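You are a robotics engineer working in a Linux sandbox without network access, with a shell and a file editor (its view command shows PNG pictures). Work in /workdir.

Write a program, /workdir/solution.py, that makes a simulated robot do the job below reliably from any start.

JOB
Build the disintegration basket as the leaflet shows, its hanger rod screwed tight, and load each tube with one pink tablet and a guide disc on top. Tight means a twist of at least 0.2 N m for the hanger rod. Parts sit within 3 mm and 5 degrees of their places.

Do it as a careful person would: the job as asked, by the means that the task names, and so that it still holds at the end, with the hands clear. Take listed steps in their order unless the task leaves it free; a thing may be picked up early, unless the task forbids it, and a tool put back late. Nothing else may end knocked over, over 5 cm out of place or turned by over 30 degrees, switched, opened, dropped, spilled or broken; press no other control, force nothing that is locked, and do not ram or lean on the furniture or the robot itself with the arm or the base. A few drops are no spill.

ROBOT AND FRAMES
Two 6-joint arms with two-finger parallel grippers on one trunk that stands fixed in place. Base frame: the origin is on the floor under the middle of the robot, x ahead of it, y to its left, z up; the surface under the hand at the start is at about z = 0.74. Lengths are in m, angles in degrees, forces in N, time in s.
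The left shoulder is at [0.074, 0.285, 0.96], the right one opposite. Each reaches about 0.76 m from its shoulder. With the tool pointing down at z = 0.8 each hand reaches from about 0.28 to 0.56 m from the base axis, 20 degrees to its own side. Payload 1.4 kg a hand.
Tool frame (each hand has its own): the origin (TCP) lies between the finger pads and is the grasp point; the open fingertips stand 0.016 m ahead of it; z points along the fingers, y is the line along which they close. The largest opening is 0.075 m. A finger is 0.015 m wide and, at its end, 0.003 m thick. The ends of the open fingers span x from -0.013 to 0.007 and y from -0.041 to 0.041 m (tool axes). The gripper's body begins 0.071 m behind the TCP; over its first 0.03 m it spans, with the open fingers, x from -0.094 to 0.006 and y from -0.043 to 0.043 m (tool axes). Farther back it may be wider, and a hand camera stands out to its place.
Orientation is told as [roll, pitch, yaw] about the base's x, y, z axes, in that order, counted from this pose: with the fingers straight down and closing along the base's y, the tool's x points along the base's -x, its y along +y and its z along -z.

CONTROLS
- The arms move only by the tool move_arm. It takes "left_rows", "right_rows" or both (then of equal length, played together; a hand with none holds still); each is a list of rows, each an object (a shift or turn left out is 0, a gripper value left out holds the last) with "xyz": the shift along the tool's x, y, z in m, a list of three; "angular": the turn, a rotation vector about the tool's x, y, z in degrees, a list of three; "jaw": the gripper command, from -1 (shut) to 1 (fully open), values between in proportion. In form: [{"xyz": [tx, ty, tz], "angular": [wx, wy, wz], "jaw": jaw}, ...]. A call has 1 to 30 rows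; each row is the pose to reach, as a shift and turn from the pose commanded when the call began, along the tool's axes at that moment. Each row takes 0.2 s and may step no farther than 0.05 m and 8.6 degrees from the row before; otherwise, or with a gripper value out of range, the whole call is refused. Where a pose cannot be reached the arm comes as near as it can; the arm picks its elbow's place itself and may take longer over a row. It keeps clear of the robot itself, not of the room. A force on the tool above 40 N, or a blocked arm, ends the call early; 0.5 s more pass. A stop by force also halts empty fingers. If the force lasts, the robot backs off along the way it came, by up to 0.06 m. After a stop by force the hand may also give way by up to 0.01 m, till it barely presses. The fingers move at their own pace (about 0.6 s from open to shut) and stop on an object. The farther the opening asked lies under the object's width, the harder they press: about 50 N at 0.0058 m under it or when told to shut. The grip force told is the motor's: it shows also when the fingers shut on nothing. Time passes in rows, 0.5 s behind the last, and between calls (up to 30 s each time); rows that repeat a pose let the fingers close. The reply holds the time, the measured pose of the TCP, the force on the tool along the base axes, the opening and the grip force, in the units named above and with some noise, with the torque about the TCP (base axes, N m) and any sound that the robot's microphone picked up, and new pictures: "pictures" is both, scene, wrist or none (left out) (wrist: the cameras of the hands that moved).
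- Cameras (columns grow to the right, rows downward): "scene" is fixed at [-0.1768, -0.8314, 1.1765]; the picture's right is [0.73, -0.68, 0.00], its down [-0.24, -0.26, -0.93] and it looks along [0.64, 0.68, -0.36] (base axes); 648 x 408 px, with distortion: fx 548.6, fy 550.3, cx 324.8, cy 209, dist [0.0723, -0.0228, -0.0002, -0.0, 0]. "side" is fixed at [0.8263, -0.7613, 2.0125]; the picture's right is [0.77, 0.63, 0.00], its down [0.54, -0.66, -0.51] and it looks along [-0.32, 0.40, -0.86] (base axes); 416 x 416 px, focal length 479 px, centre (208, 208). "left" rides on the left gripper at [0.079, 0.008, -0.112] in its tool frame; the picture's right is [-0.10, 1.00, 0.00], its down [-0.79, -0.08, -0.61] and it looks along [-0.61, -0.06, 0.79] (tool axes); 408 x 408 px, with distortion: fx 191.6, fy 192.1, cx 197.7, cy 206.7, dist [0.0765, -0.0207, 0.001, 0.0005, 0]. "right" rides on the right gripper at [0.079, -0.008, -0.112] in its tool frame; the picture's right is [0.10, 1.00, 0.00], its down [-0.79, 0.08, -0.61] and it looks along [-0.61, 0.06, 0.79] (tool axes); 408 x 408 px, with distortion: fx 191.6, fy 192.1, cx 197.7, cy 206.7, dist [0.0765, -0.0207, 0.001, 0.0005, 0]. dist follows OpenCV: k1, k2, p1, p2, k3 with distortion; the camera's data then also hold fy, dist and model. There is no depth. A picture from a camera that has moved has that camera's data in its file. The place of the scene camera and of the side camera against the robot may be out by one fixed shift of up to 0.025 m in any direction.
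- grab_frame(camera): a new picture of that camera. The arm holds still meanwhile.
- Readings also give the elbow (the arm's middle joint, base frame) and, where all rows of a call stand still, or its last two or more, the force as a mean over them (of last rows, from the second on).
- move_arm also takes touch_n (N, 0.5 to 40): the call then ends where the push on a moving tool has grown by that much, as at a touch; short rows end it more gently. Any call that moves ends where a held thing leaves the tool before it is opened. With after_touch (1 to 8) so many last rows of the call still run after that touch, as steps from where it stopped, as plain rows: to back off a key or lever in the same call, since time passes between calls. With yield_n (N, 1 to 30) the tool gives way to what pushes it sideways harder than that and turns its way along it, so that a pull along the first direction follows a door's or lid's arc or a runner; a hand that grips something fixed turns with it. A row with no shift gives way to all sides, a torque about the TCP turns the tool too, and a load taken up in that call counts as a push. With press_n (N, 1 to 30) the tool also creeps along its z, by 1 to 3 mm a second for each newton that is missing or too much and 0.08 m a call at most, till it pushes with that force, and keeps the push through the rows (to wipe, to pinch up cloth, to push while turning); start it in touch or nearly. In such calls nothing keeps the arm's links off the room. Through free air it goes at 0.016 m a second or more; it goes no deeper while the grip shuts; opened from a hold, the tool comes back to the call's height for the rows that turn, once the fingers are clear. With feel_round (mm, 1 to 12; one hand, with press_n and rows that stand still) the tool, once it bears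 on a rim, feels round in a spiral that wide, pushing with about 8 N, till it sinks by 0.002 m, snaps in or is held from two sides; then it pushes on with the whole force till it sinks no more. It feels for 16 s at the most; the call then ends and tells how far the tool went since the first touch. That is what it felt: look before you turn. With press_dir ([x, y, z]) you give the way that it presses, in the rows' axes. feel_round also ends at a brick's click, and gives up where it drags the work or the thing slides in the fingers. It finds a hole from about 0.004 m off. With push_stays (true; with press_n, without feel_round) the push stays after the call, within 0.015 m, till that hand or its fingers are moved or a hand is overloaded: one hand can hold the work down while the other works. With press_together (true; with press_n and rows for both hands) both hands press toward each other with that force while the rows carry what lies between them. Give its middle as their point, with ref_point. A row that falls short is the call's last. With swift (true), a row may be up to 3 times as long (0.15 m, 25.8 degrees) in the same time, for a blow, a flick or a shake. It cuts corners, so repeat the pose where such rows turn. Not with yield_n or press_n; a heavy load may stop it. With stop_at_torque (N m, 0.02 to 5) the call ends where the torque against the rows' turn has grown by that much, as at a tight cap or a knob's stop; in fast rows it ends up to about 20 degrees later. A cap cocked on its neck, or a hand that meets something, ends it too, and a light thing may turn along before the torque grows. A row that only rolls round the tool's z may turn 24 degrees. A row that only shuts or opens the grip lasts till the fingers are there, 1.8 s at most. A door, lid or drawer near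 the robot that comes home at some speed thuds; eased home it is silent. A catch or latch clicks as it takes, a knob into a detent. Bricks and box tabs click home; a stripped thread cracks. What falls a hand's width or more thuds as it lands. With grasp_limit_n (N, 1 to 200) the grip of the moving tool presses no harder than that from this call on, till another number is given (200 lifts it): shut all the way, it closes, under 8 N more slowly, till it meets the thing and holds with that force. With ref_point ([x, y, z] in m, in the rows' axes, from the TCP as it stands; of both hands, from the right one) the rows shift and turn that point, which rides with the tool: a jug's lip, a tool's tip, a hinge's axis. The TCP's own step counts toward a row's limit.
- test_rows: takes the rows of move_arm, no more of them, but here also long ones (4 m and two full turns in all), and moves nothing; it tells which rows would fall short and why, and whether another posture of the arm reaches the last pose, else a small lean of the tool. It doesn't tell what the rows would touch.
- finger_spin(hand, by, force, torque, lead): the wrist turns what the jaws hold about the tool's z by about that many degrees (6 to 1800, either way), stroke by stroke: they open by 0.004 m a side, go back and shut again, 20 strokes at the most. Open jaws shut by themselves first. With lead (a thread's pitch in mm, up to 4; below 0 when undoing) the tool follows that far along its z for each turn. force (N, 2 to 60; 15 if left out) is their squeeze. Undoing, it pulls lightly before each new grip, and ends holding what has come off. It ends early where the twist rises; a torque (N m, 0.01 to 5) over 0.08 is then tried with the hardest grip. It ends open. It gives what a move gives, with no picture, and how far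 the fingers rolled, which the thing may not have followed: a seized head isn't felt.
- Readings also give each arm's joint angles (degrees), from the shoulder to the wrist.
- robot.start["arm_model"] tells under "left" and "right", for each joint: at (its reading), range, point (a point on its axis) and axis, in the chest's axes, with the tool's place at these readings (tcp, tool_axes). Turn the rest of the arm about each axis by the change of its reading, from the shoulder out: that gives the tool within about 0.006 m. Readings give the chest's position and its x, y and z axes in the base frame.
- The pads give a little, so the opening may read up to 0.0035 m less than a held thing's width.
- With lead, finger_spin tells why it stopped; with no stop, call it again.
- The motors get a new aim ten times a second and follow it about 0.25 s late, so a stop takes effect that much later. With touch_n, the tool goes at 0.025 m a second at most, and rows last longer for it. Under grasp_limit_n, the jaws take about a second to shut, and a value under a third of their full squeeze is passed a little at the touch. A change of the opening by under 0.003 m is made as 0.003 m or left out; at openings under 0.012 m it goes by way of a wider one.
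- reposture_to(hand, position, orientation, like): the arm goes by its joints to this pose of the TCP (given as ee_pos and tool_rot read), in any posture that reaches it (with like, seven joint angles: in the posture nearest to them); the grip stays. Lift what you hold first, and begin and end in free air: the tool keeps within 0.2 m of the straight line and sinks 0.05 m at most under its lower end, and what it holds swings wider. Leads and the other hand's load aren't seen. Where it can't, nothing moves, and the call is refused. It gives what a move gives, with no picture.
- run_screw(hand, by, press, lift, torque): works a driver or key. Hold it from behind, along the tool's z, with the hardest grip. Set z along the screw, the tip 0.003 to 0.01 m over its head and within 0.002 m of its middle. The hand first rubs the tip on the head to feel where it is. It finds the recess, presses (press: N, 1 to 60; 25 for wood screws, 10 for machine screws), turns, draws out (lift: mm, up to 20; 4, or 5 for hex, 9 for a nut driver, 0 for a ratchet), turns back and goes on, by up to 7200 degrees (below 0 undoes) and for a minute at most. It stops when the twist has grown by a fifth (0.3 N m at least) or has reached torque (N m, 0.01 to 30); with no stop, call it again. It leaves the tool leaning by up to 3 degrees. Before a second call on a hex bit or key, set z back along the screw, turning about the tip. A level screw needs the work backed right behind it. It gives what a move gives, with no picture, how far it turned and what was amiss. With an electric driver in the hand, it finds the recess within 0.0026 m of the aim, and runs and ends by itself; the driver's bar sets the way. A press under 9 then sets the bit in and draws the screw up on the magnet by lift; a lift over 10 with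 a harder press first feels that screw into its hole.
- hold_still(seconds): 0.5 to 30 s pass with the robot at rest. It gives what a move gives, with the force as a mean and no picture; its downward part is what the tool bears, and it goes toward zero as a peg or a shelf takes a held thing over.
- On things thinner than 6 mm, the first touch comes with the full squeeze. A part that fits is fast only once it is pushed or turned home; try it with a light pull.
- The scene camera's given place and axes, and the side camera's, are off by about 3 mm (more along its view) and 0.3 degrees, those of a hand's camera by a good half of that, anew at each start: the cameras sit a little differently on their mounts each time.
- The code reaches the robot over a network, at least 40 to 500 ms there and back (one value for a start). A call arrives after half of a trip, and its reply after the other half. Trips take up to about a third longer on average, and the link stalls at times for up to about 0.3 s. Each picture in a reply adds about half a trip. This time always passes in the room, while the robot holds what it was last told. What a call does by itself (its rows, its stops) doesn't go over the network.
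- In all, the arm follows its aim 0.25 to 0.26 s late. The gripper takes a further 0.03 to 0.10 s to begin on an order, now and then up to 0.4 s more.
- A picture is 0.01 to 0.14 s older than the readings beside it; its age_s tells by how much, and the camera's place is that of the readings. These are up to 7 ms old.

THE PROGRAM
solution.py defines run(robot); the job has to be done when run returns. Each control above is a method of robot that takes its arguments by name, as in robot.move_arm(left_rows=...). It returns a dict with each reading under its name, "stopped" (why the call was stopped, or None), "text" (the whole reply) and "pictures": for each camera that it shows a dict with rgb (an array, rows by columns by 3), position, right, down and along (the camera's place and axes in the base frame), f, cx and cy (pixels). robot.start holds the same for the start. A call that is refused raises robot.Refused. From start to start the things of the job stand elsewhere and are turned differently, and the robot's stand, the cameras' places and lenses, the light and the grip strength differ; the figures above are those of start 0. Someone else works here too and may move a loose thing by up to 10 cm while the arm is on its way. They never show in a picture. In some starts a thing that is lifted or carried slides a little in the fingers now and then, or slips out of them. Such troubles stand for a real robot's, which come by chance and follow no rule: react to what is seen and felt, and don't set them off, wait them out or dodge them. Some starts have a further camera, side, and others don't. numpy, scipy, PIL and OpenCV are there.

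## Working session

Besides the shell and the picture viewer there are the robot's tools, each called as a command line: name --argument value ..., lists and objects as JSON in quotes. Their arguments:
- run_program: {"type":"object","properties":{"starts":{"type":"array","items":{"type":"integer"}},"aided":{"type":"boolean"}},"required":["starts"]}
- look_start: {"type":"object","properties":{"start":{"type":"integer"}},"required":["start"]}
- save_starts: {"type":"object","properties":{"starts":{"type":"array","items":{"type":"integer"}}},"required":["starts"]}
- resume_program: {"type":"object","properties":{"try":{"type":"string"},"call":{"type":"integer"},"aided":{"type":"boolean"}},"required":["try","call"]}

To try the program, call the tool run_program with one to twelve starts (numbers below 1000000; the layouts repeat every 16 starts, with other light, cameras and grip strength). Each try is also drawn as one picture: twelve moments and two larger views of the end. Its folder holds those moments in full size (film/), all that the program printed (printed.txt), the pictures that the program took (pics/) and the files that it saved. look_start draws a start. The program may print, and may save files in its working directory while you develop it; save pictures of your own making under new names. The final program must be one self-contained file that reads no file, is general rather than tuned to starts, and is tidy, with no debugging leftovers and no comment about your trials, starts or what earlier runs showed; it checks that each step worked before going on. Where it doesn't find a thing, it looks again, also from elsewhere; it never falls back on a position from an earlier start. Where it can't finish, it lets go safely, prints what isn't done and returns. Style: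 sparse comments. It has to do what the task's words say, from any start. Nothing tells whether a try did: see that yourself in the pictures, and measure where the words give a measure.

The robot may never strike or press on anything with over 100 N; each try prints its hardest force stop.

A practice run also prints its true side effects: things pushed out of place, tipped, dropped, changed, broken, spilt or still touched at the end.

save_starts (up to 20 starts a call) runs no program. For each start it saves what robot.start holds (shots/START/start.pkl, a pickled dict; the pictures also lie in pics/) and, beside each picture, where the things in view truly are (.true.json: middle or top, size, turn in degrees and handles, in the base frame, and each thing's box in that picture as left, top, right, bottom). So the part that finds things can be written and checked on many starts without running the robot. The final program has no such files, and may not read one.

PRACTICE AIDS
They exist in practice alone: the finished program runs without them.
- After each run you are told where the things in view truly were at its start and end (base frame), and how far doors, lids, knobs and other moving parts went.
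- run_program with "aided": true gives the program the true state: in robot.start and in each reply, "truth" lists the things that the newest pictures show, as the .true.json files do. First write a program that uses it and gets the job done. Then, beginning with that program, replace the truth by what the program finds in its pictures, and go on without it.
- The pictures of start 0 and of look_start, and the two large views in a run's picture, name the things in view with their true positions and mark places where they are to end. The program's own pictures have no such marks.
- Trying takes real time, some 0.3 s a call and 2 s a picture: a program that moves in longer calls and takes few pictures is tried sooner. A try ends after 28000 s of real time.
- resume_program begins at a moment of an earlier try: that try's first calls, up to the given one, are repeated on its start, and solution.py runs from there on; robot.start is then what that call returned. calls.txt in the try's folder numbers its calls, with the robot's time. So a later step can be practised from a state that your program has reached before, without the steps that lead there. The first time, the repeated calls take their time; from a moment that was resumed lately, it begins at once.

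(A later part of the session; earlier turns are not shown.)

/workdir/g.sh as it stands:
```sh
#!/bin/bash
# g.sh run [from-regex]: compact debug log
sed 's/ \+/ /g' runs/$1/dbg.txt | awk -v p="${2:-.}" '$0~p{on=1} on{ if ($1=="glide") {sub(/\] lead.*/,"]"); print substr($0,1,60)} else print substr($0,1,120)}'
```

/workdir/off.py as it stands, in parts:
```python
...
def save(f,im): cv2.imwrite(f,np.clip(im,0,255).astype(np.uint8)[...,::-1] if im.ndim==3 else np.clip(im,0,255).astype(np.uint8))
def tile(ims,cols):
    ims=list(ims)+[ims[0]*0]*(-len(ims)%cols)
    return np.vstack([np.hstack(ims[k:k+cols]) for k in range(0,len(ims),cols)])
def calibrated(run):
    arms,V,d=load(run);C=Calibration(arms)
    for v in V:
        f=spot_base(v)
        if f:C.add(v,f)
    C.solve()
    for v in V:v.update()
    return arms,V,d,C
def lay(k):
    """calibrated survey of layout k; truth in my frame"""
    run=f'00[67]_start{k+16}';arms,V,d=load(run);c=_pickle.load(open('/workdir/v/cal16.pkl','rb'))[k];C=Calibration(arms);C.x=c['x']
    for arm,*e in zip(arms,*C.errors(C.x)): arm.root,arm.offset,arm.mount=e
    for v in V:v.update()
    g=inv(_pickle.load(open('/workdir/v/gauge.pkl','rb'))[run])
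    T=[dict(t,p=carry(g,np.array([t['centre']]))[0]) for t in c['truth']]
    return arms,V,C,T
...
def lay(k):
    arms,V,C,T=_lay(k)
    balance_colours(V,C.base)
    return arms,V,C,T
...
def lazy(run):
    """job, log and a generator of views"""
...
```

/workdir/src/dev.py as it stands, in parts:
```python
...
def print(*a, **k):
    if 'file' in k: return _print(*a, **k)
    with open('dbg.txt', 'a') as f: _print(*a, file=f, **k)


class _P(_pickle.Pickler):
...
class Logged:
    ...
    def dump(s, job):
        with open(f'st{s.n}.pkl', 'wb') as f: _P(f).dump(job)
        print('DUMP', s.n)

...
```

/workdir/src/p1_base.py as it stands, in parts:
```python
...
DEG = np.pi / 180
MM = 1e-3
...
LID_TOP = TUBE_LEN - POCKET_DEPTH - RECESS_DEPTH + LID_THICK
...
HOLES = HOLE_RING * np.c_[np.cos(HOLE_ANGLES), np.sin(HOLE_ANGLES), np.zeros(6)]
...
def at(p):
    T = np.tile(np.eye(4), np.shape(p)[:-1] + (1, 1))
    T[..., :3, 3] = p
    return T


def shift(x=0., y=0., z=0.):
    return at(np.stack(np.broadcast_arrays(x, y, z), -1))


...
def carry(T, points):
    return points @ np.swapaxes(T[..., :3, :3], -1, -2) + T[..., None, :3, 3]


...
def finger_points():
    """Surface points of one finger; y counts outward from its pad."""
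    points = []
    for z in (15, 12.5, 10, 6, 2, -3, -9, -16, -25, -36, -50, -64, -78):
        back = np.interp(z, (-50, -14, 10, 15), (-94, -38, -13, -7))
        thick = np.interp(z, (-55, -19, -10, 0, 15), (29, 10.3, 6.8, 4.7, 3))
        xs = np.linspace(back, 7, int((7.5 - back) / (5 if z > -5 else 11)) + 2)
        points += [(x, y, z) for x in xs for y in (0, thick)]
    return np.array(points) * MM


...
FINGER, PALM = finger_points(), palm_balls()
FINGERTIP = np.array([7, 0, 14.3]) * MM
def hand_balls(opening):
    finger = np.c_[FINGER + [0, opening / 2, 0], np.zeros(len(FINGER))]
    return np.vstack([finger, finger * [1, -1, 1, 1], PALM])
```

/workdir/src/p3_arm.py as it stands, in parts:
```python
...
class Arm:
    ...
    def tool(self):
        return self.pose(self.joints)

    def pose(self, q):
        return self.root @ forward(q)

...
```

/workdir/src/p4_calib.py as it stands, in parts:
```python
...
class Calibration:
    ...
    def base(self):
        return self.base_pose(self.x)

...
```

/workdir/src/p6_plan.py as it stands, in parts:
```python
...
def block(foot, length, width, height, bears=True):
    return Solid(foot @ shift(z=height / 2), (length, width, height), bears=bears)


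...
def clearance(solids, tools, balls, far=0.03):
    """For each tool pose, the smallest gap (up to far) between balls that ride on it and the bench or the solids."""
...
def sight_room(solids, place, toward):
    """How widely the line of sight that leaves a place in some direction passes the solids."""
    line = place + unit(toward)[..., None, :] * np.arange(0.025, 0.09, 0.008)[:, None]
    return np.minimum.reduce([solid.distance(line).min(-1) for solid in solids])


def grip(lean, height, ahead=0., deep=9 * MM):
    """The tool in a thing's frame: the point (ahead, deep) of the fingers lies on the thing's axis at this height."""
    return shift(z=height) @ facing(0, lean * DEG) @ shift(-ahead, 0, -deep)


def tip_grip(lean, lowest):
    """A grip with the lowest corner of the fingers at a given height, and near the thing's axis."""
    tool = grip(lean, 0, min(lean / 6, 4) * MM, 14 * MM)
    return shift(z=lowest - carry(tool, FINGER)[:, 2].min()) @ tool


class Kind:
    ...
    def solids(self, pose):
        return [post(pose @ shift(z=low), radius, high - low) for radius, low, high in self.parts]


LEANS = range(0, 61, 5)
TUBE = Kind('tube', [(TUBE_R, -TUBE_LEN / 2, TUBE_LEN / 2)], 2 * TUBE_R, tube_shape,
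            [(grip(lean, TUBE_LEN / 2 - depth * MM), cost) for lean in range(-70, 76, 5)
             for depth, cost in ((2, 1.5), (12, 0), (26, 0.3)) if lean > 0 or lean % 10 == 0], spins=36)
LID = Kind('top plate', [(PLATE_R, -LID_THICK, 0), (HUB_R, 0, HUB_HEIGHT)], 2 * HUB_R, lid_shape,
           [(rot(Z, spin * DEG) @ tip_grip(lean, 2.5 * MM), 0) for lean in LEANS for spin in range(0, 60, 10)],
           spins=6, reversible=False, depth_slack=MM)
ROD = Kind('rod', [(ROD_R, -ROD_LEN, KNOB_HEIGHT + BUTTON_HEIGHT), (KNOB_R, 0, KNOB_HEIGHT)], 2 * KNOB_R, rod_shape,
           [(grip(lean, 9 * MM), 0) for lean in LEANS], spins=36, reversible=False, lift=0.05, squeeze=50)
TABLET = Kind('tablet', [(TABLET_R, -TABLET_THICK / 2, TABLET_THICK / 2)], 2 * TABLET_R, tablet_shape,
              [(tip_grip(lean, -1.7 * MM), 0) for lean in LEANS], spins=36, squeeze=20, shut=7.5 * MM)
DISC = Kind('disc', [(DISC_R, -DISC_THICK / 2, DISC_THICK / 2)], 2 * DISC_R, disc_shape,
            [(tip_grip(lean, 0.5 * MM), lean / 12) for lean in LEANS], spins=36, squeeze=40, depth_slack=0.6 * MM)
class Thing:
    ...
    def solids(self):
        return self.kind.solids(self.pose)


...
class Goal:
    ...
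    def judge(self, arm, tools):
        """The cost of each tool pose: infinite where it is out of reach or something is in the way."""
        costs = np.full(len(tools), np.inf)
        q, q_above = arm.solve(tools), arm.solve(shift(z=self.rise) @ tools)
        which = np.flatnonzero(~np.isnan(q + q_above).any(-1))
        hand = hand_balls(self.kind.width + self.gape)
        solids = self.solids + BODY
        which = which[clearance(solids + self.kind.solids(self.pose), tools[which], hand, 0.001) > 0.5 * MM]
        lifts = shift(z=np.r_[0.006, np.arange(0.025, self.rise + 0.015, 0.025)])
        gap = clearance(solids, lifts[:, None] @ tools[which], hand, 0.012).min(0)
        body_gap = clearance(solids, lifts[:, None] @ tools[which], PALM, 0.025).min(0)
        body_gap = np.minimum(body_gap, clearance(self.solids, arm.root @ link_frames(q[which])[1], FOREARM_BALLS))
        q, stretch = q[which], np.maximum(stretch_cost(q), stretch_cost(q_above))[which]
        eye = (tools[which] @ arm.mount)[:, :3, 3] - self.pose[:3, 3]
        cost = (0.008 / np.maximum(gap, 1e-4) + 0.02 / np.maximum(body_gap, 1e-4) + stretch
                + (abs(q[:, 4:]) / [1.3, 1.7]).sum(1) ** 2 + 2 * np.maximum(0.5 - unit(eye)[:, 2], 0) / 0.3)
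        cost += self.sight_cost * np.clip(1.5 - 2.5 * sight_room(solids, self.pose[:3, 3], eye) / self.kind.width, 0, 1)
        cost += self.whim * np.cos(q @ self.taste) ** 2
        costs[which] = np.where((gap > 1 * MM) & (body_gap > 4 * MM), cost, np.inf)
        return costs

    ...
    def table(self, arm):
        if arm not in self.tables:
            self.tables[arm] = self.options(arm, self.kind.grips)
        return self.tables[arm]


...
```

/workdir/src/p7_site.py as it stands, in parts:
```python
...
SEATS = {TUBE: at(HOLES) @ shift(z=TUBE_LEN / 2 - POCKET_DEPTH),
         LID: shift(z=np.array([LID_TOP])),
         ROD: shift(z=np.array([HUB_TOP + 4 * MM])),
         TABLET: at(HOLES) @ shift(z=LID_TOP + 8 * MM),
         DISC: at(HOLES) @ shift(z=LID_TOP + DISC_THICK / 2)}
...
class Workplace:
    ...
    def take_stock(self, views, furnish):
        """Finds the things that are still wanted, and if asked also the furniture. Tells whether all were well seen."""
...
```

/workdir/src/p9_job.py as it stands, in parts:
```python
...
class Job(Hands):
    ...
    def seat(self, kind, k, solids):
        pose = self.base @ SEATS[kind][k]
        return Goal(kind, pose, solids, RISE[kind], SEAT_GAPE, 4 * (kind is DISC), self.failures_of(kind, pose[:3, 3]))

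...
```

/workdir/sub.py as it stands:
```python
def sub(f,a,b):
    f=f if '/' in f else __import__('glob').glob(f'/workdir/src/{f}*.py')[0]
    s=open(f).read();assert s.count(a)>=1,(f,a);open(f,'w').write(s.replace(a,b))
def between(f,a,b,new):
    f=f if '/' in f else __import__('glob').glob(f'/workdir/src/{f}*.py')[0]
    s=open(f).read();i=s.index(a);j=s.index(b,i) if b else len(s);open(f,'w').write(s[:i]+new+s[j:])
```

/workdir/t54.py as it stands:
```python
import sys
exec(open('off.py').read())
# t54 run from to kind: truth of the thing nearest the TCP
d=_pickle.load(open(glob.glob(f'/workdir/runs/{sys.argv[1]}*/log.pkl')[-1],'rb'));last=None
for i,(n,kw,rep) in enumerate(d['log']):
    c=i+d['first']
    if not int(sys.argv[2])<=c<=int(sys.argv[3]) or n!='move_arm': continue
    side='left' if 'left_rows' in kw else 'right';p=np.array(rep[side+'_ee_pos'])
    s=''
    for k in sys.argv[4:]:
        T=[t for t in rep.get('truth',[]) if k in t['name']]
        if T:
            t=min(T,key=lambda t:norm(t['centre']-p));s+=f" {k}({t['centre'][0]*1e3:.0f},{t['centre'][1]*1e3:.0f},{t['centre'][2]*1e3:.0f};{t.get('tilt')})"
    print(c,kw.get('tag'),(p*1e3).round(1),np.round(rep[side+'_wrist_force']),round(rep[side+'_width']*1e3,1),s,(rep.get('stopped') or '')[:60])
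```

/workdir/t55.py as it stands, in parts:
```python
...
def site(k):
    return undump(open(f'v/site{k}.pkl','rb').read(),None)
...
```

View /workdir/v/a.png

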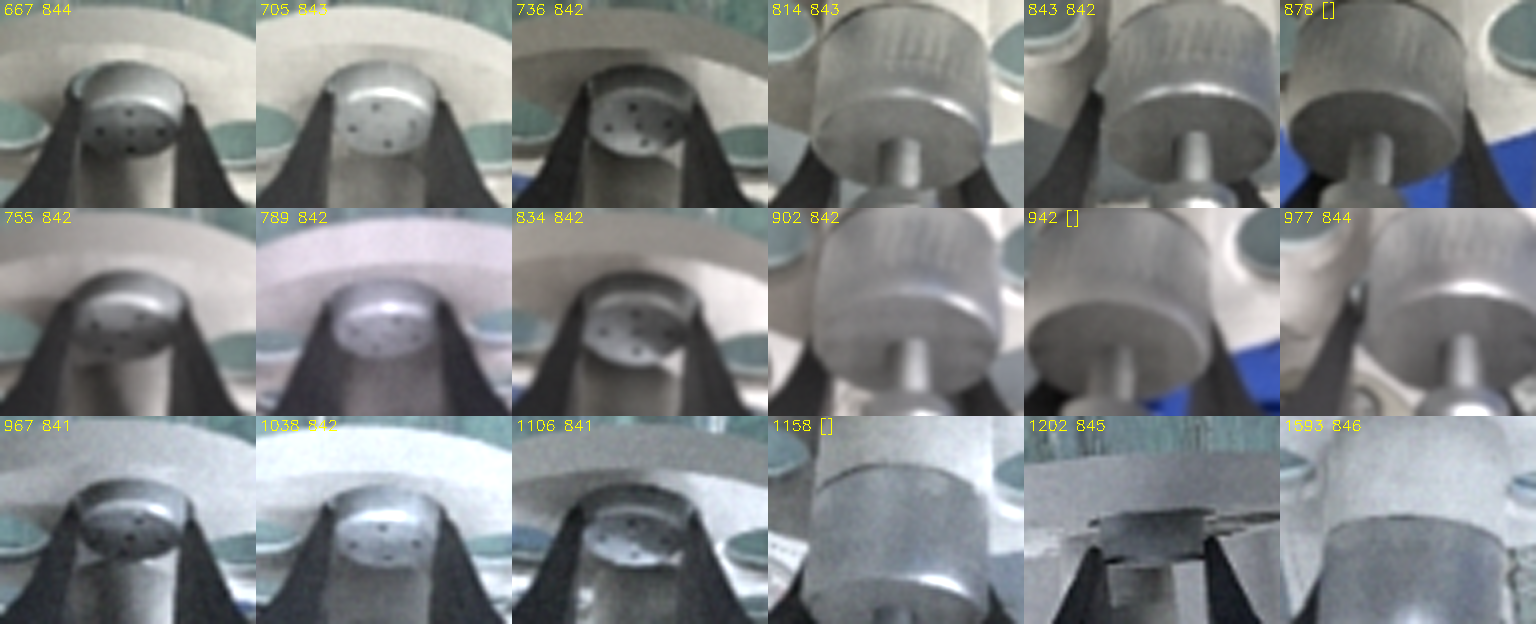

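```bash
cd /workdir && ./g.sh 036_start58 "call 837" | head -32; python t54.py 036_start58 845 859 disc; ./g.sh 036_start85 "call 1216" | head -24; python t54.py 036_start85 1222 1232 disc
```

```text
DISC 0 [ 368.44 -242.95 758.77] ('left', 8.9, True, 35, 35) call 837
 go right 3 -20 -11 [ 224. -398. 1000.] [-30. -6. 106. 80. -0. -0.]
 go left 2 -6 -8 [ 366. -239. 811.] [-61. 66. 46. 33. -0. -1.]
 sight disc 0.93 26 [-0.36 1.6 -1. ] -0.6
 glide [-0.44 -1.03 1.1 -0.21 -0.16 -0.28]
 glide [-0.14 -1.5 1.07 -0.29 -0.21 -0.38]
 glide [-1.15 0.65 -1.66 -0.04 -0.06 -0.33]
 sight disc 1.0 28 [ 0.2 0.33 -0.35] -0.2
 glide [ 1.43 -0.76 1.55 -0.23 -0.19 -0.28]
 glide [ 0.83 1.17 -1.98 -0.02 -0.17 -0.14]
 glide [ 0.09 1.07 -0.66 0.15 -0.06 -0.21]
 glide [ 0.32 -0.27 -0.7 0.15 -0.06 -0.21]
 glide [ 0.57 -1.38 1.53 -0.23 -0.2 -0.34]
 glide [-0.58 1.39 -2.76 0.24 -0.01 -0.21]
 glide [ 0.22 -0.73 1.66 -0.06 -0.1 -0.27]
 glide [-0.67 0.79 -2.69 0.07 -0.11 -0.22]
 glide [-0.95 1.16 -1.46 0.24 -0.01 -0.23]
 glide [-0.27 -0.12 1.4 0.16 -0.06 -0.21]
 tips 6.633545419554267 [-0.27 -0.12 1.4 ]
 width 0.0 30.2
 glide [-0.79 0.66 -8.37 0.8 0.39 -0.05]
SETBACK the disc was missed call 859
DUMP 859
 glide [-0.06 -1.23 -2.12 -0.09 -0.04 -0.19]
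 go left 2 -12 -9 [319. 371. 980.] [16. 8. 97. 76. 0. 0.]
 go left 1 -75 -25 [325. 249. 980.] [-10. 7. 97. 76. 1. 0.]
 go left 1 -72 -24 [266. 128. 980.] [-40. 7. 97. 76. 1. 0.]
 go left 1 -75 -25 [387. -6. 980.] [-43. 35. 57. 72. 1. 0.]
 go left 1 -75 -25 [462. 100. 980.] [-26. 36. 57. 72. 1. 0.]
 go left 1 -75 -25 [504. 231. 980.] [-9. 36. 57. 72. 1. 0.]
 go left 1 -75 -25 [501. 384. 980.] [11. 36. 57. 72. 0. 0.]
 go left 1 -75 -25 [ 243. 398. 1000.] [ 30. -5. 106. 80. 0. 0.]
846 at [ 360.8 -244.8  795.7] [ 0. -1.  1.] 31.0  disc(366,-243,759;0) 
847 at [ 358.5 -243.9  792.1] [ 1. -1.  1.] 31.0  disc(366,-243,759;0) 
848 at [ 356.6 -244.6  793.4] [-1.  1.  1.] 31.0  disc(366,-243,759;0) 
849 at [ 356.8 -246.   790.4] [-2.  5. -0.] 31.0  disc(366,-243,759;0) 
850 at [ 357.6 -246.8  790.7] [ 0. -0.  0.] 31.0  disc(366,-243,759;0) 
851 at [ 355.9 -244.5  784.3] [ 1. -1. -0.] 31.0  disc(366,-243,759;0) 
852 at [ 356.7 -246.5  788.8] [-1.  2.  1.] 31.0  disc(366,-243,759;0) 
853 at [ 355.8 -245.1  784.4] [ 2. -2. -0.] 31.0  disc(366,-243,759;0) 
854 at [ 355.7 -244.6  785.6] [-4.  6.  0.] 31.0  disc(366,-243,759;0) 
855 at [ 356.2 -245.9  788.5] [-1.  3.  1.] 31.0  disc(366,-243,759;0) 
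857 at [ 356.6 -246.4  788.7] [-2.  3.  0.] 0.0  disc(372,-253,759;0) 
858 at [ 357.  -247.6  789.2] [ 0. -0.  1.] 31.0  disc(372,-253,759;0) 
859 at [ 356.5 -246.1  819.7] [-0.  1. -1.] 31.0  disc(372,-253,759;0) 
DISC 4 [ 549.05 -263.02 758.79] ('right', 16.0, True, 40, 40) call 1216
 go left 1 -75 -25 [ 240. 399. 1000.] [ 30. -6. 106. 80. 0. 0.]
 go right 1 -48 -16 [ 543. -263. 810.] [ 5. 35. 106. -1. 3. 4.]
 sight disc 0.93 26 [-1.62 -0.34 -1.07] -0.3
 glide [ 1.07 0.36 1.11 -0.15 -0.15 -0.32]
 glide [ 0.53 -0.27 -0.51 -0.16 -0.15 -0.32]
 glide [ 0.06 -0.48 0.01 -0.16 -0.14 -0.32]
 sight disc 0.89 25 [-0.28 0.95 -0.49] -0.1
 glide [ 1.17 -1.38 0.83 -0.07 -0.48 -0.38]
 glide [-0.54 0.25 -0.59 0.02 -0.39 -0.29]
 glide [-1.15 0.04 -0.43 -0.05 -0.18 -0.31]
 glide [-1.61 0.04 -1.88 -0.04 0.02 -0.33]
 glide [-0.73 0.13 0.12 -0.04 0.02 -0.32]
 tips 5.354153205594593 [-0.73 0.13 0.12]
 width 0.0 32.6
 glide [-1.71 0.26 -6.15 0.1 0.27 -0.13]
SETBACK the disc was missed call 1232
DUMP 1232
 glide [-1.07 -0.07 -6.44 -0.05 0.48 -0. ]
 go right 1 -75 -25 [ 310. -337. 980.] [-8. 7. 97. 76. -0. -0.]
 go right 1 -75 -25 [ 299. -216. 980.] [19. 7. 97. 76. -0. -0.]
 go right 1 0 0 [ 224. -104. 980.] [49. 7. 97. 76. -0. -0.]
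 go right 1 0 0 [325. 46. 980.] [52. 36. 57. 73. -0. -0.]
 go right 1 -75 -25 [414. -49. 980.] [35. 36. 57. 73. -0. -0.]
1222 hover [ 541.9 -264.   778. ] [ 1. -0.  1.] 31.1  disc(550,-262,759;0) 
1224 at [ 542.6 -262.1  778.3] [ 0. -0.  2.] 31.1  disc(550,-262,759;0) 
1225 at [ 540.8 -259.8  776.9] [ 0. -1.  1.] 31.1  disc(550,-262,759;0) 
1226 at [ 540.2 -260.4  774.1] [-1. -0.  1.] 31.1  disc(550,-262,759;0) 
1227 at [ 539.7 -260.2  770.7] [-1. -1.  1.] 31.1  disc(550,-262,759;0) 
1228 at [ 540.6 -260.2  770.7] [-2.  1.  2.] 31.1  disc(550,-262,759;0) 
1230 at [ 542.7 -260.   770.8] [ 0. -1. -0.] 0.0  disc(603,-297,745;0) 
1231 at [ 542.5 -259.7  770.6] [0. 1. 0.] 31.1  disc(603,-297,745;0) 
1232 at [ 540.9 -259.5  803.1] [-5. -0.  1.] 31.1  disc(603,-297,745;0) 
```

```bash
cd /workdir && python t54.py 036_start85 1262 1330 disc | awk '{print}' | cut -c1-110 | tail -62; python - <<'E'
exec(open('/workdir/off.py').read())
job,gen,d=lazy('036_start85')
T=[t for t in d['log'][-1][2].get('truth',[])]
ims=[]
for v in gen(1270,1600,('in',)):
    H=job.base@shift(z=LID_TOP)@at(HOLES[4])
    g=clearance([s for t in job.fitted if t.kind in(ROD,) for s in t.solids],v.tool[None],hand_balls(.019))[0]
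    g2=clearance([s for t in job.fitted if t.kind in(LID,) for s in t.solids[1:]],v.tool[None],hand_balls(.019))[0]
    t=[(t['centre'],t['tilt']) for t in v.rep['truth'] if 'disc' in t['name'] and t['centre'][2]>.83]
    print(v.i,round(g*1e3,1),round(g2*1e3,1),t,(carry(v.tool,FINGER)[:,2].min()-H[2,3])*1e3)
    if len(ims)<2: ims.append(cv2.resize(v.rgb,None,fx=1.7,fy=1.7))
save('/workdir/v/a.png',tile(ims,2))
E
```

```text
1262 at [ 594.3 -299.8  788.2] [ 8.  0. -5.] 19.3  disc(602,-296,775;0) 
1263 gate [575.9 -74.4 906.2] [2. 2. 1.] 19.3  disc(579,-74,892;1) 
1264 gate [576.5 -77.3 906.8] [-2. -0. -0.] 19.3  disc(579,-76,893;0) 
1265 low [574.2 -79.1 878.1] [4. 2. 1.] 19.3  disc(578,-80,864;1) 
1266 low [575.3 -76.7 877.8] [-1. -2. -1.] 19.3  disc(579,-78,864;1) 
1267 low [575.3 -76.5 869.1] [-6. -4.  0.] 19.3  disc(579,-77,856;1) 
1268 low [575.1 -74.4 864.8] [ 0. -0.  1.] 19.3  disc(580,-76,851;1) 
1269 low [576.3 -76.3 862.3] [-0.  1.  1.] 19.3  disc(580,-76,849;1) 
1270 low [575.5 -77.6 861. ] [1. 2. 1.] 19.3  disc(579,-77,848;1) 
1271 low [574.6 -77.5 860.9] [ 2.  1. -0.] 19.3  disc(579,-78,847;1) 
1272 low [574.  -76.8 863. ] [0. 2. 2.] 19.3  disc(578,-78,849;1) 
1273 low [575.2 -75.8 865.4] [ 0. -0.  0.] 19.3  disc(579,-77,852;1) 
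1274 low [574.5 -76.  862.8] [ 1. -1. -0.] 19.3  disc(579,-77,849;1) 
1276 low [576.1 -75.1 862.3] [-1. -2.  1.] 19.3  disc(580,-76,849;1) 
1277 low [576.9 -76.7 859.5] [-2. -2.  0.] 19.3  disc(582,-78,846;2) 
1278 low [575.1 -76.5 859.1] [-5. -4. -0.] 19.3  disc(580,-78,846;2) 
1279 low [574.9 -76.2 859.4] [-6. -5. -2.] 19.3  disc(580,-78,846;2) 
1280 low [575.3 -76.4 859.1] [ 1. -0.  2.] 19.3  disc(580,-79,846;2) 
1282 in [576.2 -76.7 871.8] [-2. -1. -0.] 19.3  disc(581,-78,858;2) 
1284 low [576.2 -75.  865.1] [2. 2. 0.] 19.3  disc(580,-74,852;1) 
1285 low [576.9 -77.7 860.9] [ 1.  1. -1.] 19.3  disc(580,-77,847;1) 
1286 low [577.  -78.7 862.3] [ 3.  2. -0.] 19.3  disc(580,-78,848;1) 
1288 low [578.  -78.1 859.6] [2. 2. 2.] 19.3  disc(582,-78,846;1) 
1289 low [577.6 -78.4 859.9] [-3. -3.  0.] 19.3  disc(581,-78,847;2) 
1290 low [577.4 -77.8 860. ] [-1. -1.  1.] 19.3  disc(582,-78,847;2) 
1291 low [576.4 -77.1 859.2] [-11.  -8.   0.] 19.3  disc(581,-78,846;2) 
1292 low [578.7 -76.9 859.1] [0. 1. 2.] 19.3  disc(583,-77,846;2) 
1294 in [578.4 -78.5 872.6] [-2. -2. -1.] 19.3  disc(582,-78,859;2) 
1296 low [573.9 -77.1 866.5] [-4. -4.  0.] 19.3  disc(578,-79,853;1) 
1297 low [575.  -75.3 867.7] [-2. -1. -0.] 19.3  disc(579,-76,854;1) 
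1298 low [574.  -73.5 864.7] [-2. -2.  1.] 19.3  disc(578,-75,851;1) 
1299 low [574.7 -74.  864. ] [ 1. -0.  1.] 19.3  disc(579,-75,850;2) 
1300 low [573.5 -75.7 861.6] [3. 3. 1.] 19.3  disc(578,-77,848;2) 
1301 low [573.6 -73.4 865.1] [0. 0. 1.] 19.3  disc(578,-75,852;2) 
1302 low [573.4 -75.1 862.6] [2. 1. 2.] 19.3  disc(578,-77,849;2) 
1303 low [573.1 -74.3 863.6] [0. 0. 1.] 19.3  disc(578,-76,850;1) 
1304 low [573.5 -74.6 864. ] [0. 1. 1.] 19.3  disc(578,-75,851;1) 
1305 low [574.7 -75.8 861.6] [-0.  0.  1.] 19.3  disc(579,-77,848;1) 
1307 low [575.8 -76.2 859. ] [2. 2. 3.] 19.3  disc(580,-78,846;3) 
1308 low [575.6 -76.1 858.8] [-0. -1.  1.] 19.3  disc(580,-78,846;3) 
1309 low [575.2 -75.8 858.8] [-0. -1.  1.] 19.3  disc(580,-78,846;4) 
1310 low [574.8 -75.6 858.8] [-2. -2. -0.] 19.3  disc(580,-78,846;4) 
1311 low [574.7 -75.6 858.6] [4. 1. 2.] 19.3  disc(580,-78,846;4) 
1313 in [574.7 -77.4 866.9] [-2. -0. -1.] 19.3  disc(579,-77,854;4) 
1315 low [577.7 -76.6 860.7] [1. 2. 1.] 19.3  disc(581,-76,847;3) 
1316 low [577.3 -77.8 860.6] [-3. -1. -1.] 19.3  disc(581,-77,847;2) 
1317 low [577.7 -77.8 859.8] [3. 2. 0.] 19.3  disc(581,-77,846;3) 
1318 low [577.4 -78.2 861.3] [ 3.  2. -1.] 19.3  disc(581,-77,848;3) 
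1319 low [579.3 -77.7 865.6] [-0. -0.  0.] 19.3  disc(583,-77,852;3) 
1320 low [577.8 -78.8 860.4] [2. 2. 0.] 19.3  disc(581,-78,847;3) 
1321 low [578.5 -79.  862.7] [-8. -4. -2.] 19.3  disc(582,-78,849;3) 
1322 low [578.8 -77.7 865. ] [10.  7.  1.] 19.3  disc(582,-78,851;3) 
1324 low [578.  -75.7 859.6] [2. 0. 1.] 19.3  disc(583,-77,846;3) 
1325 low [578.3 -75.5 859.5] [-4. -2. -1.] 19.3  disc(583,-77,846;3) 
1326 low [578.  -75.8 859.4] [-0. -1.  1.] 19.3  disc(583,-77,846;3) 
1327 low [576.6 -76.3 859.1] [-3. -3. -0.] 19.3  disc(581,-78,846;4) 
1328 low [578.  -75.6 859.3] [3. 2. 4.] 19.3  disc(583,-77,846;4) 
1330 in [577.3 -77.1 869.6] [-3. -2. -2.] 19.3  disc(581,-78,856;3) 
1281 -2.1 7.5 [([0.58, -0.079, 0.846], 2)] 3.119808909816779
1283 3.0 15.9 [([0.581, -0.078, 0.858], 2)] 15.773768578475567
1293 -1.6 8.6 [([0.583, -0.077, 0.846], 2)] 3.478320414825209
1295 3.2 17.0 [([0.582, -0.078, 0.859], 2)] 16.919782020964448
1312 -2.3 6.6 [([0.58, -0.078, 0.846], 4)] 2.9673262939168277
1314 -0.3 11.3 [([0.579, -0.077, 0.854], 4)] 11.252843603748897
1329 -1.8 8.5 [([0.583, -0.077, 0.846], 4)] 3.2952319680633613
1331 2.5 14.9 [([0.581, -0.078, 0.856], 3)] 13.864227070519707
1354 -3.3 4.9 [([0.581, -0.077, 0.846], 5)] 2.369064751574279
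1356 -3.6 6.1 [([0.578, -0.076, 0.849], 4)] 6.804880657452106
1370 -1.9 6.3 [([0.58, -0.077, 0.846], 4)] 2.856692249117554
1372 0.1 10.6 [([0.578, -0.077, 0.854], 3)] 11.310715274127636
1399 -1.6 8.7 [([0.582, -0.077, 0.846], 5)] 3.3633722988173353
1401 1.9 13.9 [([0.58, -0.077, 0.855], 4)] 13.132728163213647
1415 -2.2 6.9 [([0.58, -0.078, 0.846], 6)] 3.207974942620373
1473 -1.2 7.5 [([0.582, -0.079, 0.846], 1)] 3.021374944909616
1475 2.7 14.0 [([0.582, -0.078, 0.858], 1)] 14.745601217076022
1488 -1.2 7.8 [([0.583, -0.078, 0.846], 1)] 3.1199892793499773
1490 1.7 13.3 [([0.582, -0.078, 0.855], 1)] 12.651837052459868
1497 -1.5 7.1 [([0.582, -0.079, 0.846], 2)] 2.869683207823104
1499 0.9 11.8 [([0.58, -0.078, 0.855], 1)] 11.939362470224868
1525 -1.3 8.9 [([0.587, -0.077, 0.846], 2)] 3.0031853641021566
1527 2.5 17.3 [([0.587, -0.077, 0.86], 2)] 16.571307495100605
1554 -1.7 6.1 [([0.581, -0.079, 0.848], 3)] 3.9176601578509995
1556 -1.4 10.2 [([0.581, -0.078, 0.853], 3)] 10.47009429495116
1560 -3.1 4.8 [([0.582, -0.079, 0.846], 2)] 2.8043297644795295
1562 -1.2 8.9 [([0.58, -0.074, 0.855], 2)] 11.923851557396947
1576 -0.6 8.0 [([0.584, -0.078, 0.846], 1)] 3.2899683728113693
1578 3.1 19.8 [([0.585, -0.077, 0.865], 1)] 22.063645558418777
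1593 -1.3 6.9 [([0.582, -0.078, 0.846], 2)] 3.1879607348122008
```

View /workdir/v/a.png

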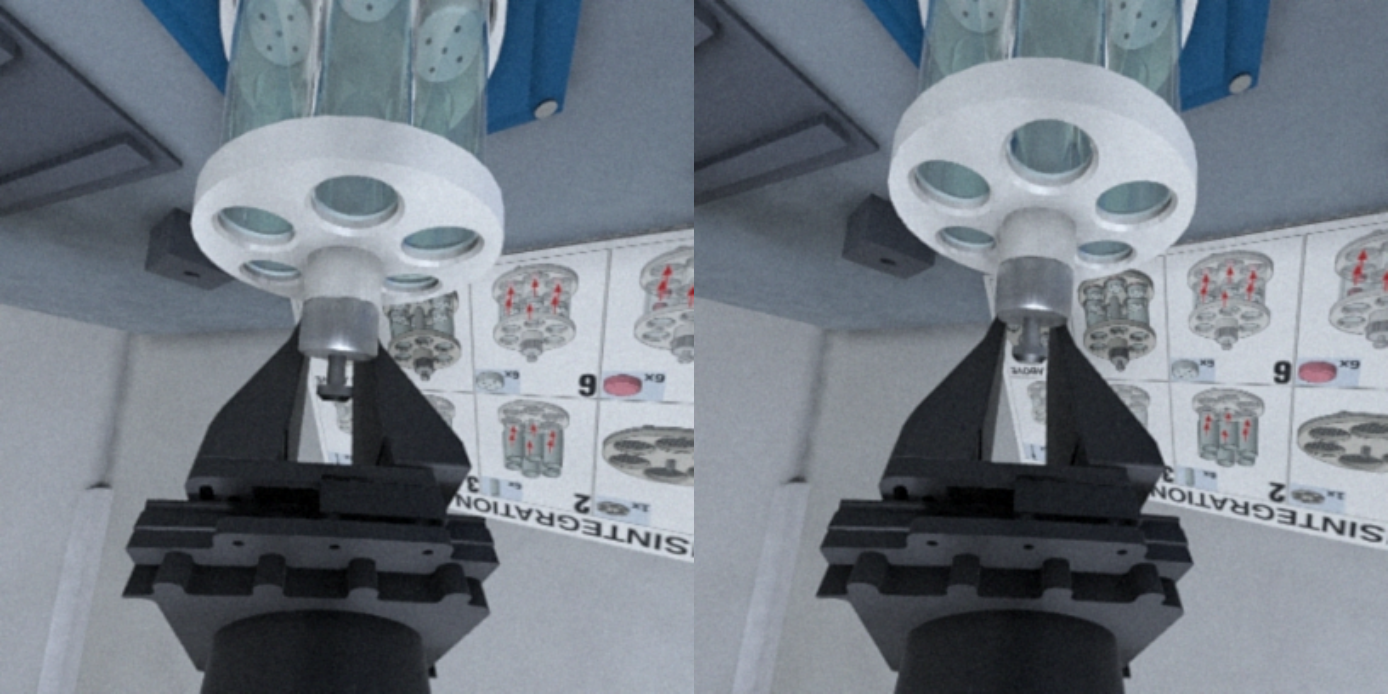

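```bash
cd /workdir && cat t60.py; echo ----; cat t58.py | head -30; ls v/*.pkl
```

```text
import sys,time
exec(open('off.py').read())
exec(open('t47.py').read().split('if __name__')[0].split('\n',3)[3])
for k in map(int,sys.argv[1:]):
    job,V,T=site(k);del V
    t0=time.time();job.next_in_lee();[setattr(t,'merit',0) for t in job.loose];job.next_in_lee()
    print(k,[(t.kind.name,(t.place*1e3).round().tolist()) for t in job.loose if t.in_lee],'wedged',[(t.place*1e3).round().tolist() for t in job.loose if job.is_wedged(t)],[round(min(s.distance(t.place) for s in job.fixed if s.pose[2,3]+s.half[2]>t.place[2]+.002)*1e3) for t in job.loose if t.kind is TABLET],round(time.time()-t0),flush=True)
----
import sys,time
exec(open('off.py').read())
exec(open('t55.py').read().split('rng=')[0].split('\n',2)[2])
for k in map(int,sys.argv[1:]):
    job=site(k)
    basket=[s for kind in (TUBE,LID,ROD) for p in SEATS[kind] for s in kind.solids(job.base@p)]
    for t in job.loose:
        now=job.awkwardness(t.kind,t.pose,job.solids(t));later=job.awkwardness(t.kind,t.pose,job.fixed+job.fences+(basket if t.kind in(TABLET,DISC) else basket[:6]))
        d=min(s.distance(t.place) for s in job.fixed if s.pose[2,3]+s.half[2]>t.place[2])
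        if max(now,later)<8 and d>.009 or t.merit<.3: continue
        print(k,t.kind.name,t.place*1e3,round(now,1),round(later,1),round(d*1e3,1))
        if now>20 or d<.008:
            t0=time.time()
            try: job.plan_drag(t,job.solids(t))
            except Setback as e: print(e)
            print(round(time.time()-t0,1),'s')
            t0=time.time();sol=job.solids(t)
            leg=odd_leg(job.arms,Goal(t.kind,t.pose,sol,t.kind.lift,GAPE,2),rests_for(t.kind,free_spots(job.arms,sol,job.base),sol),np.random.default_rng(0))
            print('  odd',leg and (round(leg.cost,1),leg.arm.side,leg.arm.solve(leg.pick)/DEG,round(np.arccos(-leg.pick[2,2])/DEG),(inv(leg.pick)@t.pose)[:3,3]*1e3,is_upright(leg.end.pose)),round(time.time()-t0,1),'s')
v/cal.pkl
v/cal16.pkl
v/gauge.pkl
v/init.pkl
v/joint.pkl
v/joint3.pkl
v/poses.pkl
v/site0.pkl
v/site1.pkl
v/site10.pkl
v/site11.pkl
v/site12.pkl
v/site13.pkl
v/site14.pkl
v/site15.pkl
v/site2.pkl
v/site3.pkl
v/site4.pkl
v/site5.pkl
v/site6.pkl
v/site7.pkl
v/site8.pkl
v/site9.pkl
v/tips.pkl
```

```bash
cd /workdir && cp -r src src_bak8 && sed -n 1,12p t55.py && cat > e.py <<'E'
from sub import *
sub('p6','''        which = which[clearance(solids + self.kind.solids(self.pose), tools[which], hand, 0.001) > 0.5 * MM]
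''','''        which = which[clearance(solids + self.kind.solids(self.pose), tools[which], hand, 0.001) > 0.5 * MM]
        shut = hand_balls(max(self.kind.width + min(self.gape, -1.5 * MM), 0))
        which = which[clearance(self.solids, tools[which], shut, 0.001) > 0.5 * MM]
        hand = np.vstack([hand, shut[shut[:, 0] == FINGERTIP[0]]])
''')
sub('p1','''        points += [(x, y, z) for x in xs for y in (0, thick)]
    return np.array(points) * MM''','''        points += [(x, y, z) for x in xs for y in (0, thick)]
    return np.array(points + [(7, 0, z) for z in (-12, -20, -29, -33, -41, -45, -55, -60)]) * MM''')
sub('p6','''    tool = grip(lean, 0, min(lean / 6, 4) * MM, 14 * MM)
    return shift(z=lowest - carry(tool, FINGER)[:, 2].min()) @ tool''','''    beside = np.clip(0.7 / np.tan(max(lean, 1) * DEG), 1, 7) * MM
    return shift(-beside, 0, lowest) @ grip(lean, 0, 7 * MM, 15 * MM)''')
E
python e.py; cat > t80.py <<'E'
import sys,time
exec(open('off.py').read())
exec(open('t55.py').read().split('rng=')[0].split('\n',2)[2])
for k in map(int,sys.argv[1:]):
    job=site(k)
    sol=job.fixed+job.fences+[s for kind in (TUBE,LID,ROD) for p in SEATS[kind] for s in kind.solids(job.base@p)]
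    out=[]
    for kind in (DISC,TABLET):
      for h in range(6):
        g=job.seat(kind,h,sol);o=[]
        for a in job.arms:
            c,t=g.table(a);c=c+kind.grip_costs;j=c.argmin()
            o.append((c[j],a.side[0],LEANS[j],sight_room(sol,g.pose[:3,3],(t[j]@a.mount-g.pose)[:3,3])<.3*kind.width))
        c,s,l,hid=min(o);out.append('%s%d%s:%.0f'%(s,l,'h'*bool(hid),c))
      out.append('|')
    print(k,(job.base[:2,3]*1e3).round(),' '.join(out),flush=True)
E
python t80.py $(seq 0 15)
```

```text
import sys
exec(open('off.py').read())
def site(k):
    return undump(open(f'v/site{k}.pkl','rb').read(),None)
rng=np.random.default_rng(0)
def brute(job,t,mis,gape,n=400000):
    kind=t.kind
    R=rot(Z,rng.uniform(-np.pi,np.pi,n))@rot(Y,-rng.uniform(0,80*DEG,n))@DOWN@rot(Z,rng.uniform(-np.pi,np.pi,n))
    ax=t.pose[:3,2]
    R=R[abs(R[:,:3,1]@ax)<np.sin(mis*DEG)];n=len(R)
    if kind is TUBE:
        s=rng.uniform(-.037,.037,n);deep=rng.uniform(.008,.0135,n);ahead=rng.uniform(-.004,.004,n)
0 [ 547. -113.] l45:8 r25:5 r25:5 r25:6 r25h:10 r25h:9 | r30:3 l40:3 r30:3 r30:3 r25h:4 r25h:3 |Traceback (most recent call last):
  File "/workdir/t80.py", line 6, in <module>
    sol=job.fixed+job.fences+[s for kind in (TUBE,LID,ROD) for p in SEATS[kind] for s in kind.solids(job.base@p)]
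        ^^^^^^^^^
AttributeError: 'tuple' object has no attribute 'fixed'
```

```bash
cd /workdir && cat t47.py | head -20; ls -la v/site*.pkl | head -20; sed -i 's/    job=site(k)$/    job=site(k);job=job[0] if isinstance(job,tuple) else job/' t80.py; python t80.py $(seq 0 15)
```

```text
import sys,time
exec(open('off.py').read())
print=lambda *a,**k:None
def site(k):
    arms,V,C,T=lay(k)
    job=Job(arms[0].robot);job.arms=arms;job.base=C.base
    job.fixed=[block(C.base@shift(z=-0.02),.6,1.4,.13)]
    job.take_stock(V,job.wanted,True)
    return job,V,T
if __name__=='__main__':
  ims=[]
  for k in map(int,sys.argv[1:]):
    job,V,T=site(k);arms=job.arms
    with open(f'v/site{k}.pkl','wb') as f:
        for a in arms: a.robot=None;a.reply=None
        job.robot=None;_P(f).dump(job)
    _print('layout',k,'base',job.base[:3,3],[round(norm((job.base[:3,3]-a.root[:3,3])[:2]),2) for a in arms])
    for t in job.loose:
        g=Goal(t.kind,t.pose,job.solids(t),t.kind.lift,GAPE,2,0)
        c=[g.table(a)[0].min() for a in arms];r=[round(float(norm((t.place-a.root[:3,3])[:2])),3) for a in arms]
-rw-r--r-- 1 agent agent  10466 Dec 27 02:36 v/site0.pkl
-rw-r--r-- 1 agent agent 799756 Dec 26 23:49 v/site1.pkl
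-rw-r--r-- 1 agent agent 799596 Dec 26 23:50 v/site10.pkl
-rw-r--r-- 1 agent agent 799756 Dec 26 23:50 v/site11.pkl
-rw-r--r-- 1 agent agent 799756 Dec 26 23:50 v/site12.pkl
-rw-r--r-- 1 agent agent   9972 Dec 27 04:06 v/site13.pkl
-rw-r--r-- 1 agent agent 799756 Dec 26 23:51 v/site14.pkl
-rw-r--r-- 1 agent agent   9972 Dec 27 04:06 v/site15.pkl
-rw-r--r-- 1 agent agent 799756 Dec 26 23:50 v/site2.pkl
-rw-r--r-- 1 agent agent 799525 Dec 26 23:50 v/site3.pkl
-rw-r--r-- 1 agent agent   9972 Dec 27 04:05 v/site4.pkl
-rw-r--r-- 1 agent agent   9972 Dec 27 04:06 v/site5.pkl
-rw-r--r-- 1 agent agent 799756 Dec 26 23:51 v/site6.pkl
-rw-r--r-- 1 agent agent   9986 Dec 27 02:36 v/site7.pkl
-rw-r--r-- 1 agent agent 799756 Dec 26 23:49 v/site8.pkl
-rw-r--r-- 1 agent agent 799756 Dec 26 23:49 v/site9.pkl
0 [ 547. -113.] l45:8 r25:5 r25:5 r25:6 r25h:10 r25h:9 | r30:3 l40:3 r30:3 r30:3 r25h:4 r25h:3 |Traceback (most recent call last):
  File "/workdir/t80.py", line 6, in <module>
    sol=job.fixed+job.fences+[s for kind in (TUBE,LID,ROD) for p in SEATS[kind] for s in kind.solids(job.base@p)]
        ^^^^^^^^^
AttributeError: 'list' object has no attribute 'fixed'
```

```bash
cd /workdir && cat > t81.py <<'E'
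# rebuild v/siteK.pkl with the present code
import sys,time,gc
exec(open('off.py').read())
print=lambda *a,**k:None
for k in map(int,sys.argv[1:]):
    arms,V,C,T=lay(k)
    job=Job(arms[0].robot);job.arms=arms;job.base=C.base
    job.fixed=[block(C.base@shift(z=-0.02),.6,1.4,.13)]
    job.take_stock(V,True)
    with open(f'v/site{k}.pkl','wb') as f:
        for a in arms: a.robot=None;a.reply=None
        job.robot=None;_P(f).dump(job)
    del V;gc.collect()
E
(python t81.py $(seq 0 7) & python t81.py $(seq 8 15); wait); (python t80.py $(seq 0 7) > v/o1 & python t80.py $(seq 8 15) >v/o2; wait); cat v/o1 v/o2
```

```text
0 [ 547. -113.] l45:8 r25:5 r25:5 r25:6 r25h:10 r25h:9 | r30:3 l40:3 r30:3 r30:3 r25h:4 r25h:3 |Traceback (most recent call last):
  File "/workdir/t81.py", line 6, in <module>
    arms,V,C,T=lay(k)
               ~~~^^^
  File "<string>", line 40, in lay
  File "<string>", line 32, in lay
TypeError: Calibration.__init__() missing 1 required positional argument: 'fingertips'
Traceback (most recent call last):
  File "/workdir/t81.py", line 6, in <module>
    arms,V,C,T=lay(k)
               ~~~^^^
  File "<string>", line 40, in lay
  File "<string>", line 32, in lay
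TypeError: Calibration.__init__() missing 1 required positional argument: 'fingertips'
Traceback (most recent call last):
  File "/workdir/t80.py", line 6, in <module>
    sol=job.fixed+job.fences+[s for kind in (TUBE,LID,ROD) for p in SEATS[kind] for s in kind.solids(job.base@p)]
        ^^^^^^^^^
AttributeError: 'list' object has no attribute 'fixed'
Traceback (most recent call last):
  File "/workdir/t80.py", line 6, in <module>
    sol=job.fixed+job.fences+[s for kind in (TUBE,LID,ROD) for p in SEATS[kind] for s in kind.solids(job.base@p)]
        ^^^^^^^^^
AttributeError: 'list' object has no attribute 'fixed'
```

```bash
cd /workdir && sed -i 's/Calibration(arms)/Calibration(arms,np.ones((2,3)))/g' off.py; (python t81.py $(seq 0 7) & python t81.py $(seq 8 15); wait); (python t80.py $(seq 0 7) > v/o1 & python t80.py $(seq 8 15) >v/o2; wait); cat v/o1 v/o2
```

```text
0 [ 547. -113.] l45:8 r25:5 r25:5 r25:6 r25h:10 r25h:9 | r30:3 l40:3 r30:3 r30:3 r25h:4 r25h:3 |
1 [442. -11.] l0:5 l25:5 r25:5 r0:5 l20h:8 r20h:8 | r20h:3 l30:3 r30:3 l20h:3 l20h:2 r20h:2 |
2 [451.  -5.] l25:5 l25:5 r25:5 r25:5 l20h:8 r20h:8 | r20h:3 l30:3 r30:3 l20h:3 l20h:2 r20h:2 |
3 [432. -65.] l25:5 l25:5 r25:5 r0:5 r0h:6 r10h:7 | r10h:2 l30:3 r30:3 r0:3 r10h:2 r15h:2 |
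4 [504. 244.] l0:5 l25:5 l25:5 l0:6 l10h:7 l5h:7 | l0:2 l30:3 l30:3 l0h:2 l15h:2 l15h:2 |
5 [550. -61.] l40:8 l30:5 r30:5 r35:7 r60h:23 r30h:10 | r30:4 l35:3 r30:3 r30:3 r30:4 l45:5 |
6 [501.  37.] l25:6 l25:5 r30:5 r30:6 l25h:9 r30h:10 | l30:3 l30:3 r30:3 l30:4 l25h:3 l30:4 |
7 [509. 134.] l25:6 l25:5 l25:5 r40:8 l20h:8 l15h:8 | l0h:3 l30:3 l0h:3 l15h:3 l20h:2 l20h:3 |
8 [495. -63.] l35:7 l30:5 r25:5 r25:6 r20h:9 r20h:8 | r20h:3 l30:3 r30:3 r0:3 r20h:3 r20h:2 |
9 [ 490. -111.] r0:6 l30:5 r25:5 r0:5 r0:7 r15h:7 | r15h:3 r0h:3 r30:3 r0:3 r15h:2 r20h:2 |
10 [453. -11.] l0:5 l25:5 r25:5 r25:5 l20h:8 r20h:8 | r20h:3 l30:3 r30:3 l20h:3 l20h:2 r20h:2 |
11 [503. -68.] l35:7 l30:5 r25:5 r0:6 r15h:8 r20h:8 | r20h:3 l30:3 r30:3 r0:3 r20h:3 r20h:2 |
12 [ 444. -106.] r0:6 l30:5 r25:5 r0:5 r0:6 r5h:7 | r0h:2 l30:3 r30:3 r0:3 r10h:2 r15h:2 |
13 [556.  89.] l35:7 l30:5 l30:6 r45:8 l30h:9 l35h:12 | l30:3 l30:3 r40:3 l30:4 l30h:5 l30:4 |
14 [440.  40.] l0:5 l25:5 r25:5 r25:5 l15h:7 l0h:7 | l0:3 l30:3 r30:3 l15h:2 l15h:2 l10h:2 |
15 [602. -47.] l60h:22 l45:8 r35:6 r30:5 r45:11 l0:inf | l50:5 l45:4 l40:4 r35:3 r35:4 r50:7 |
```

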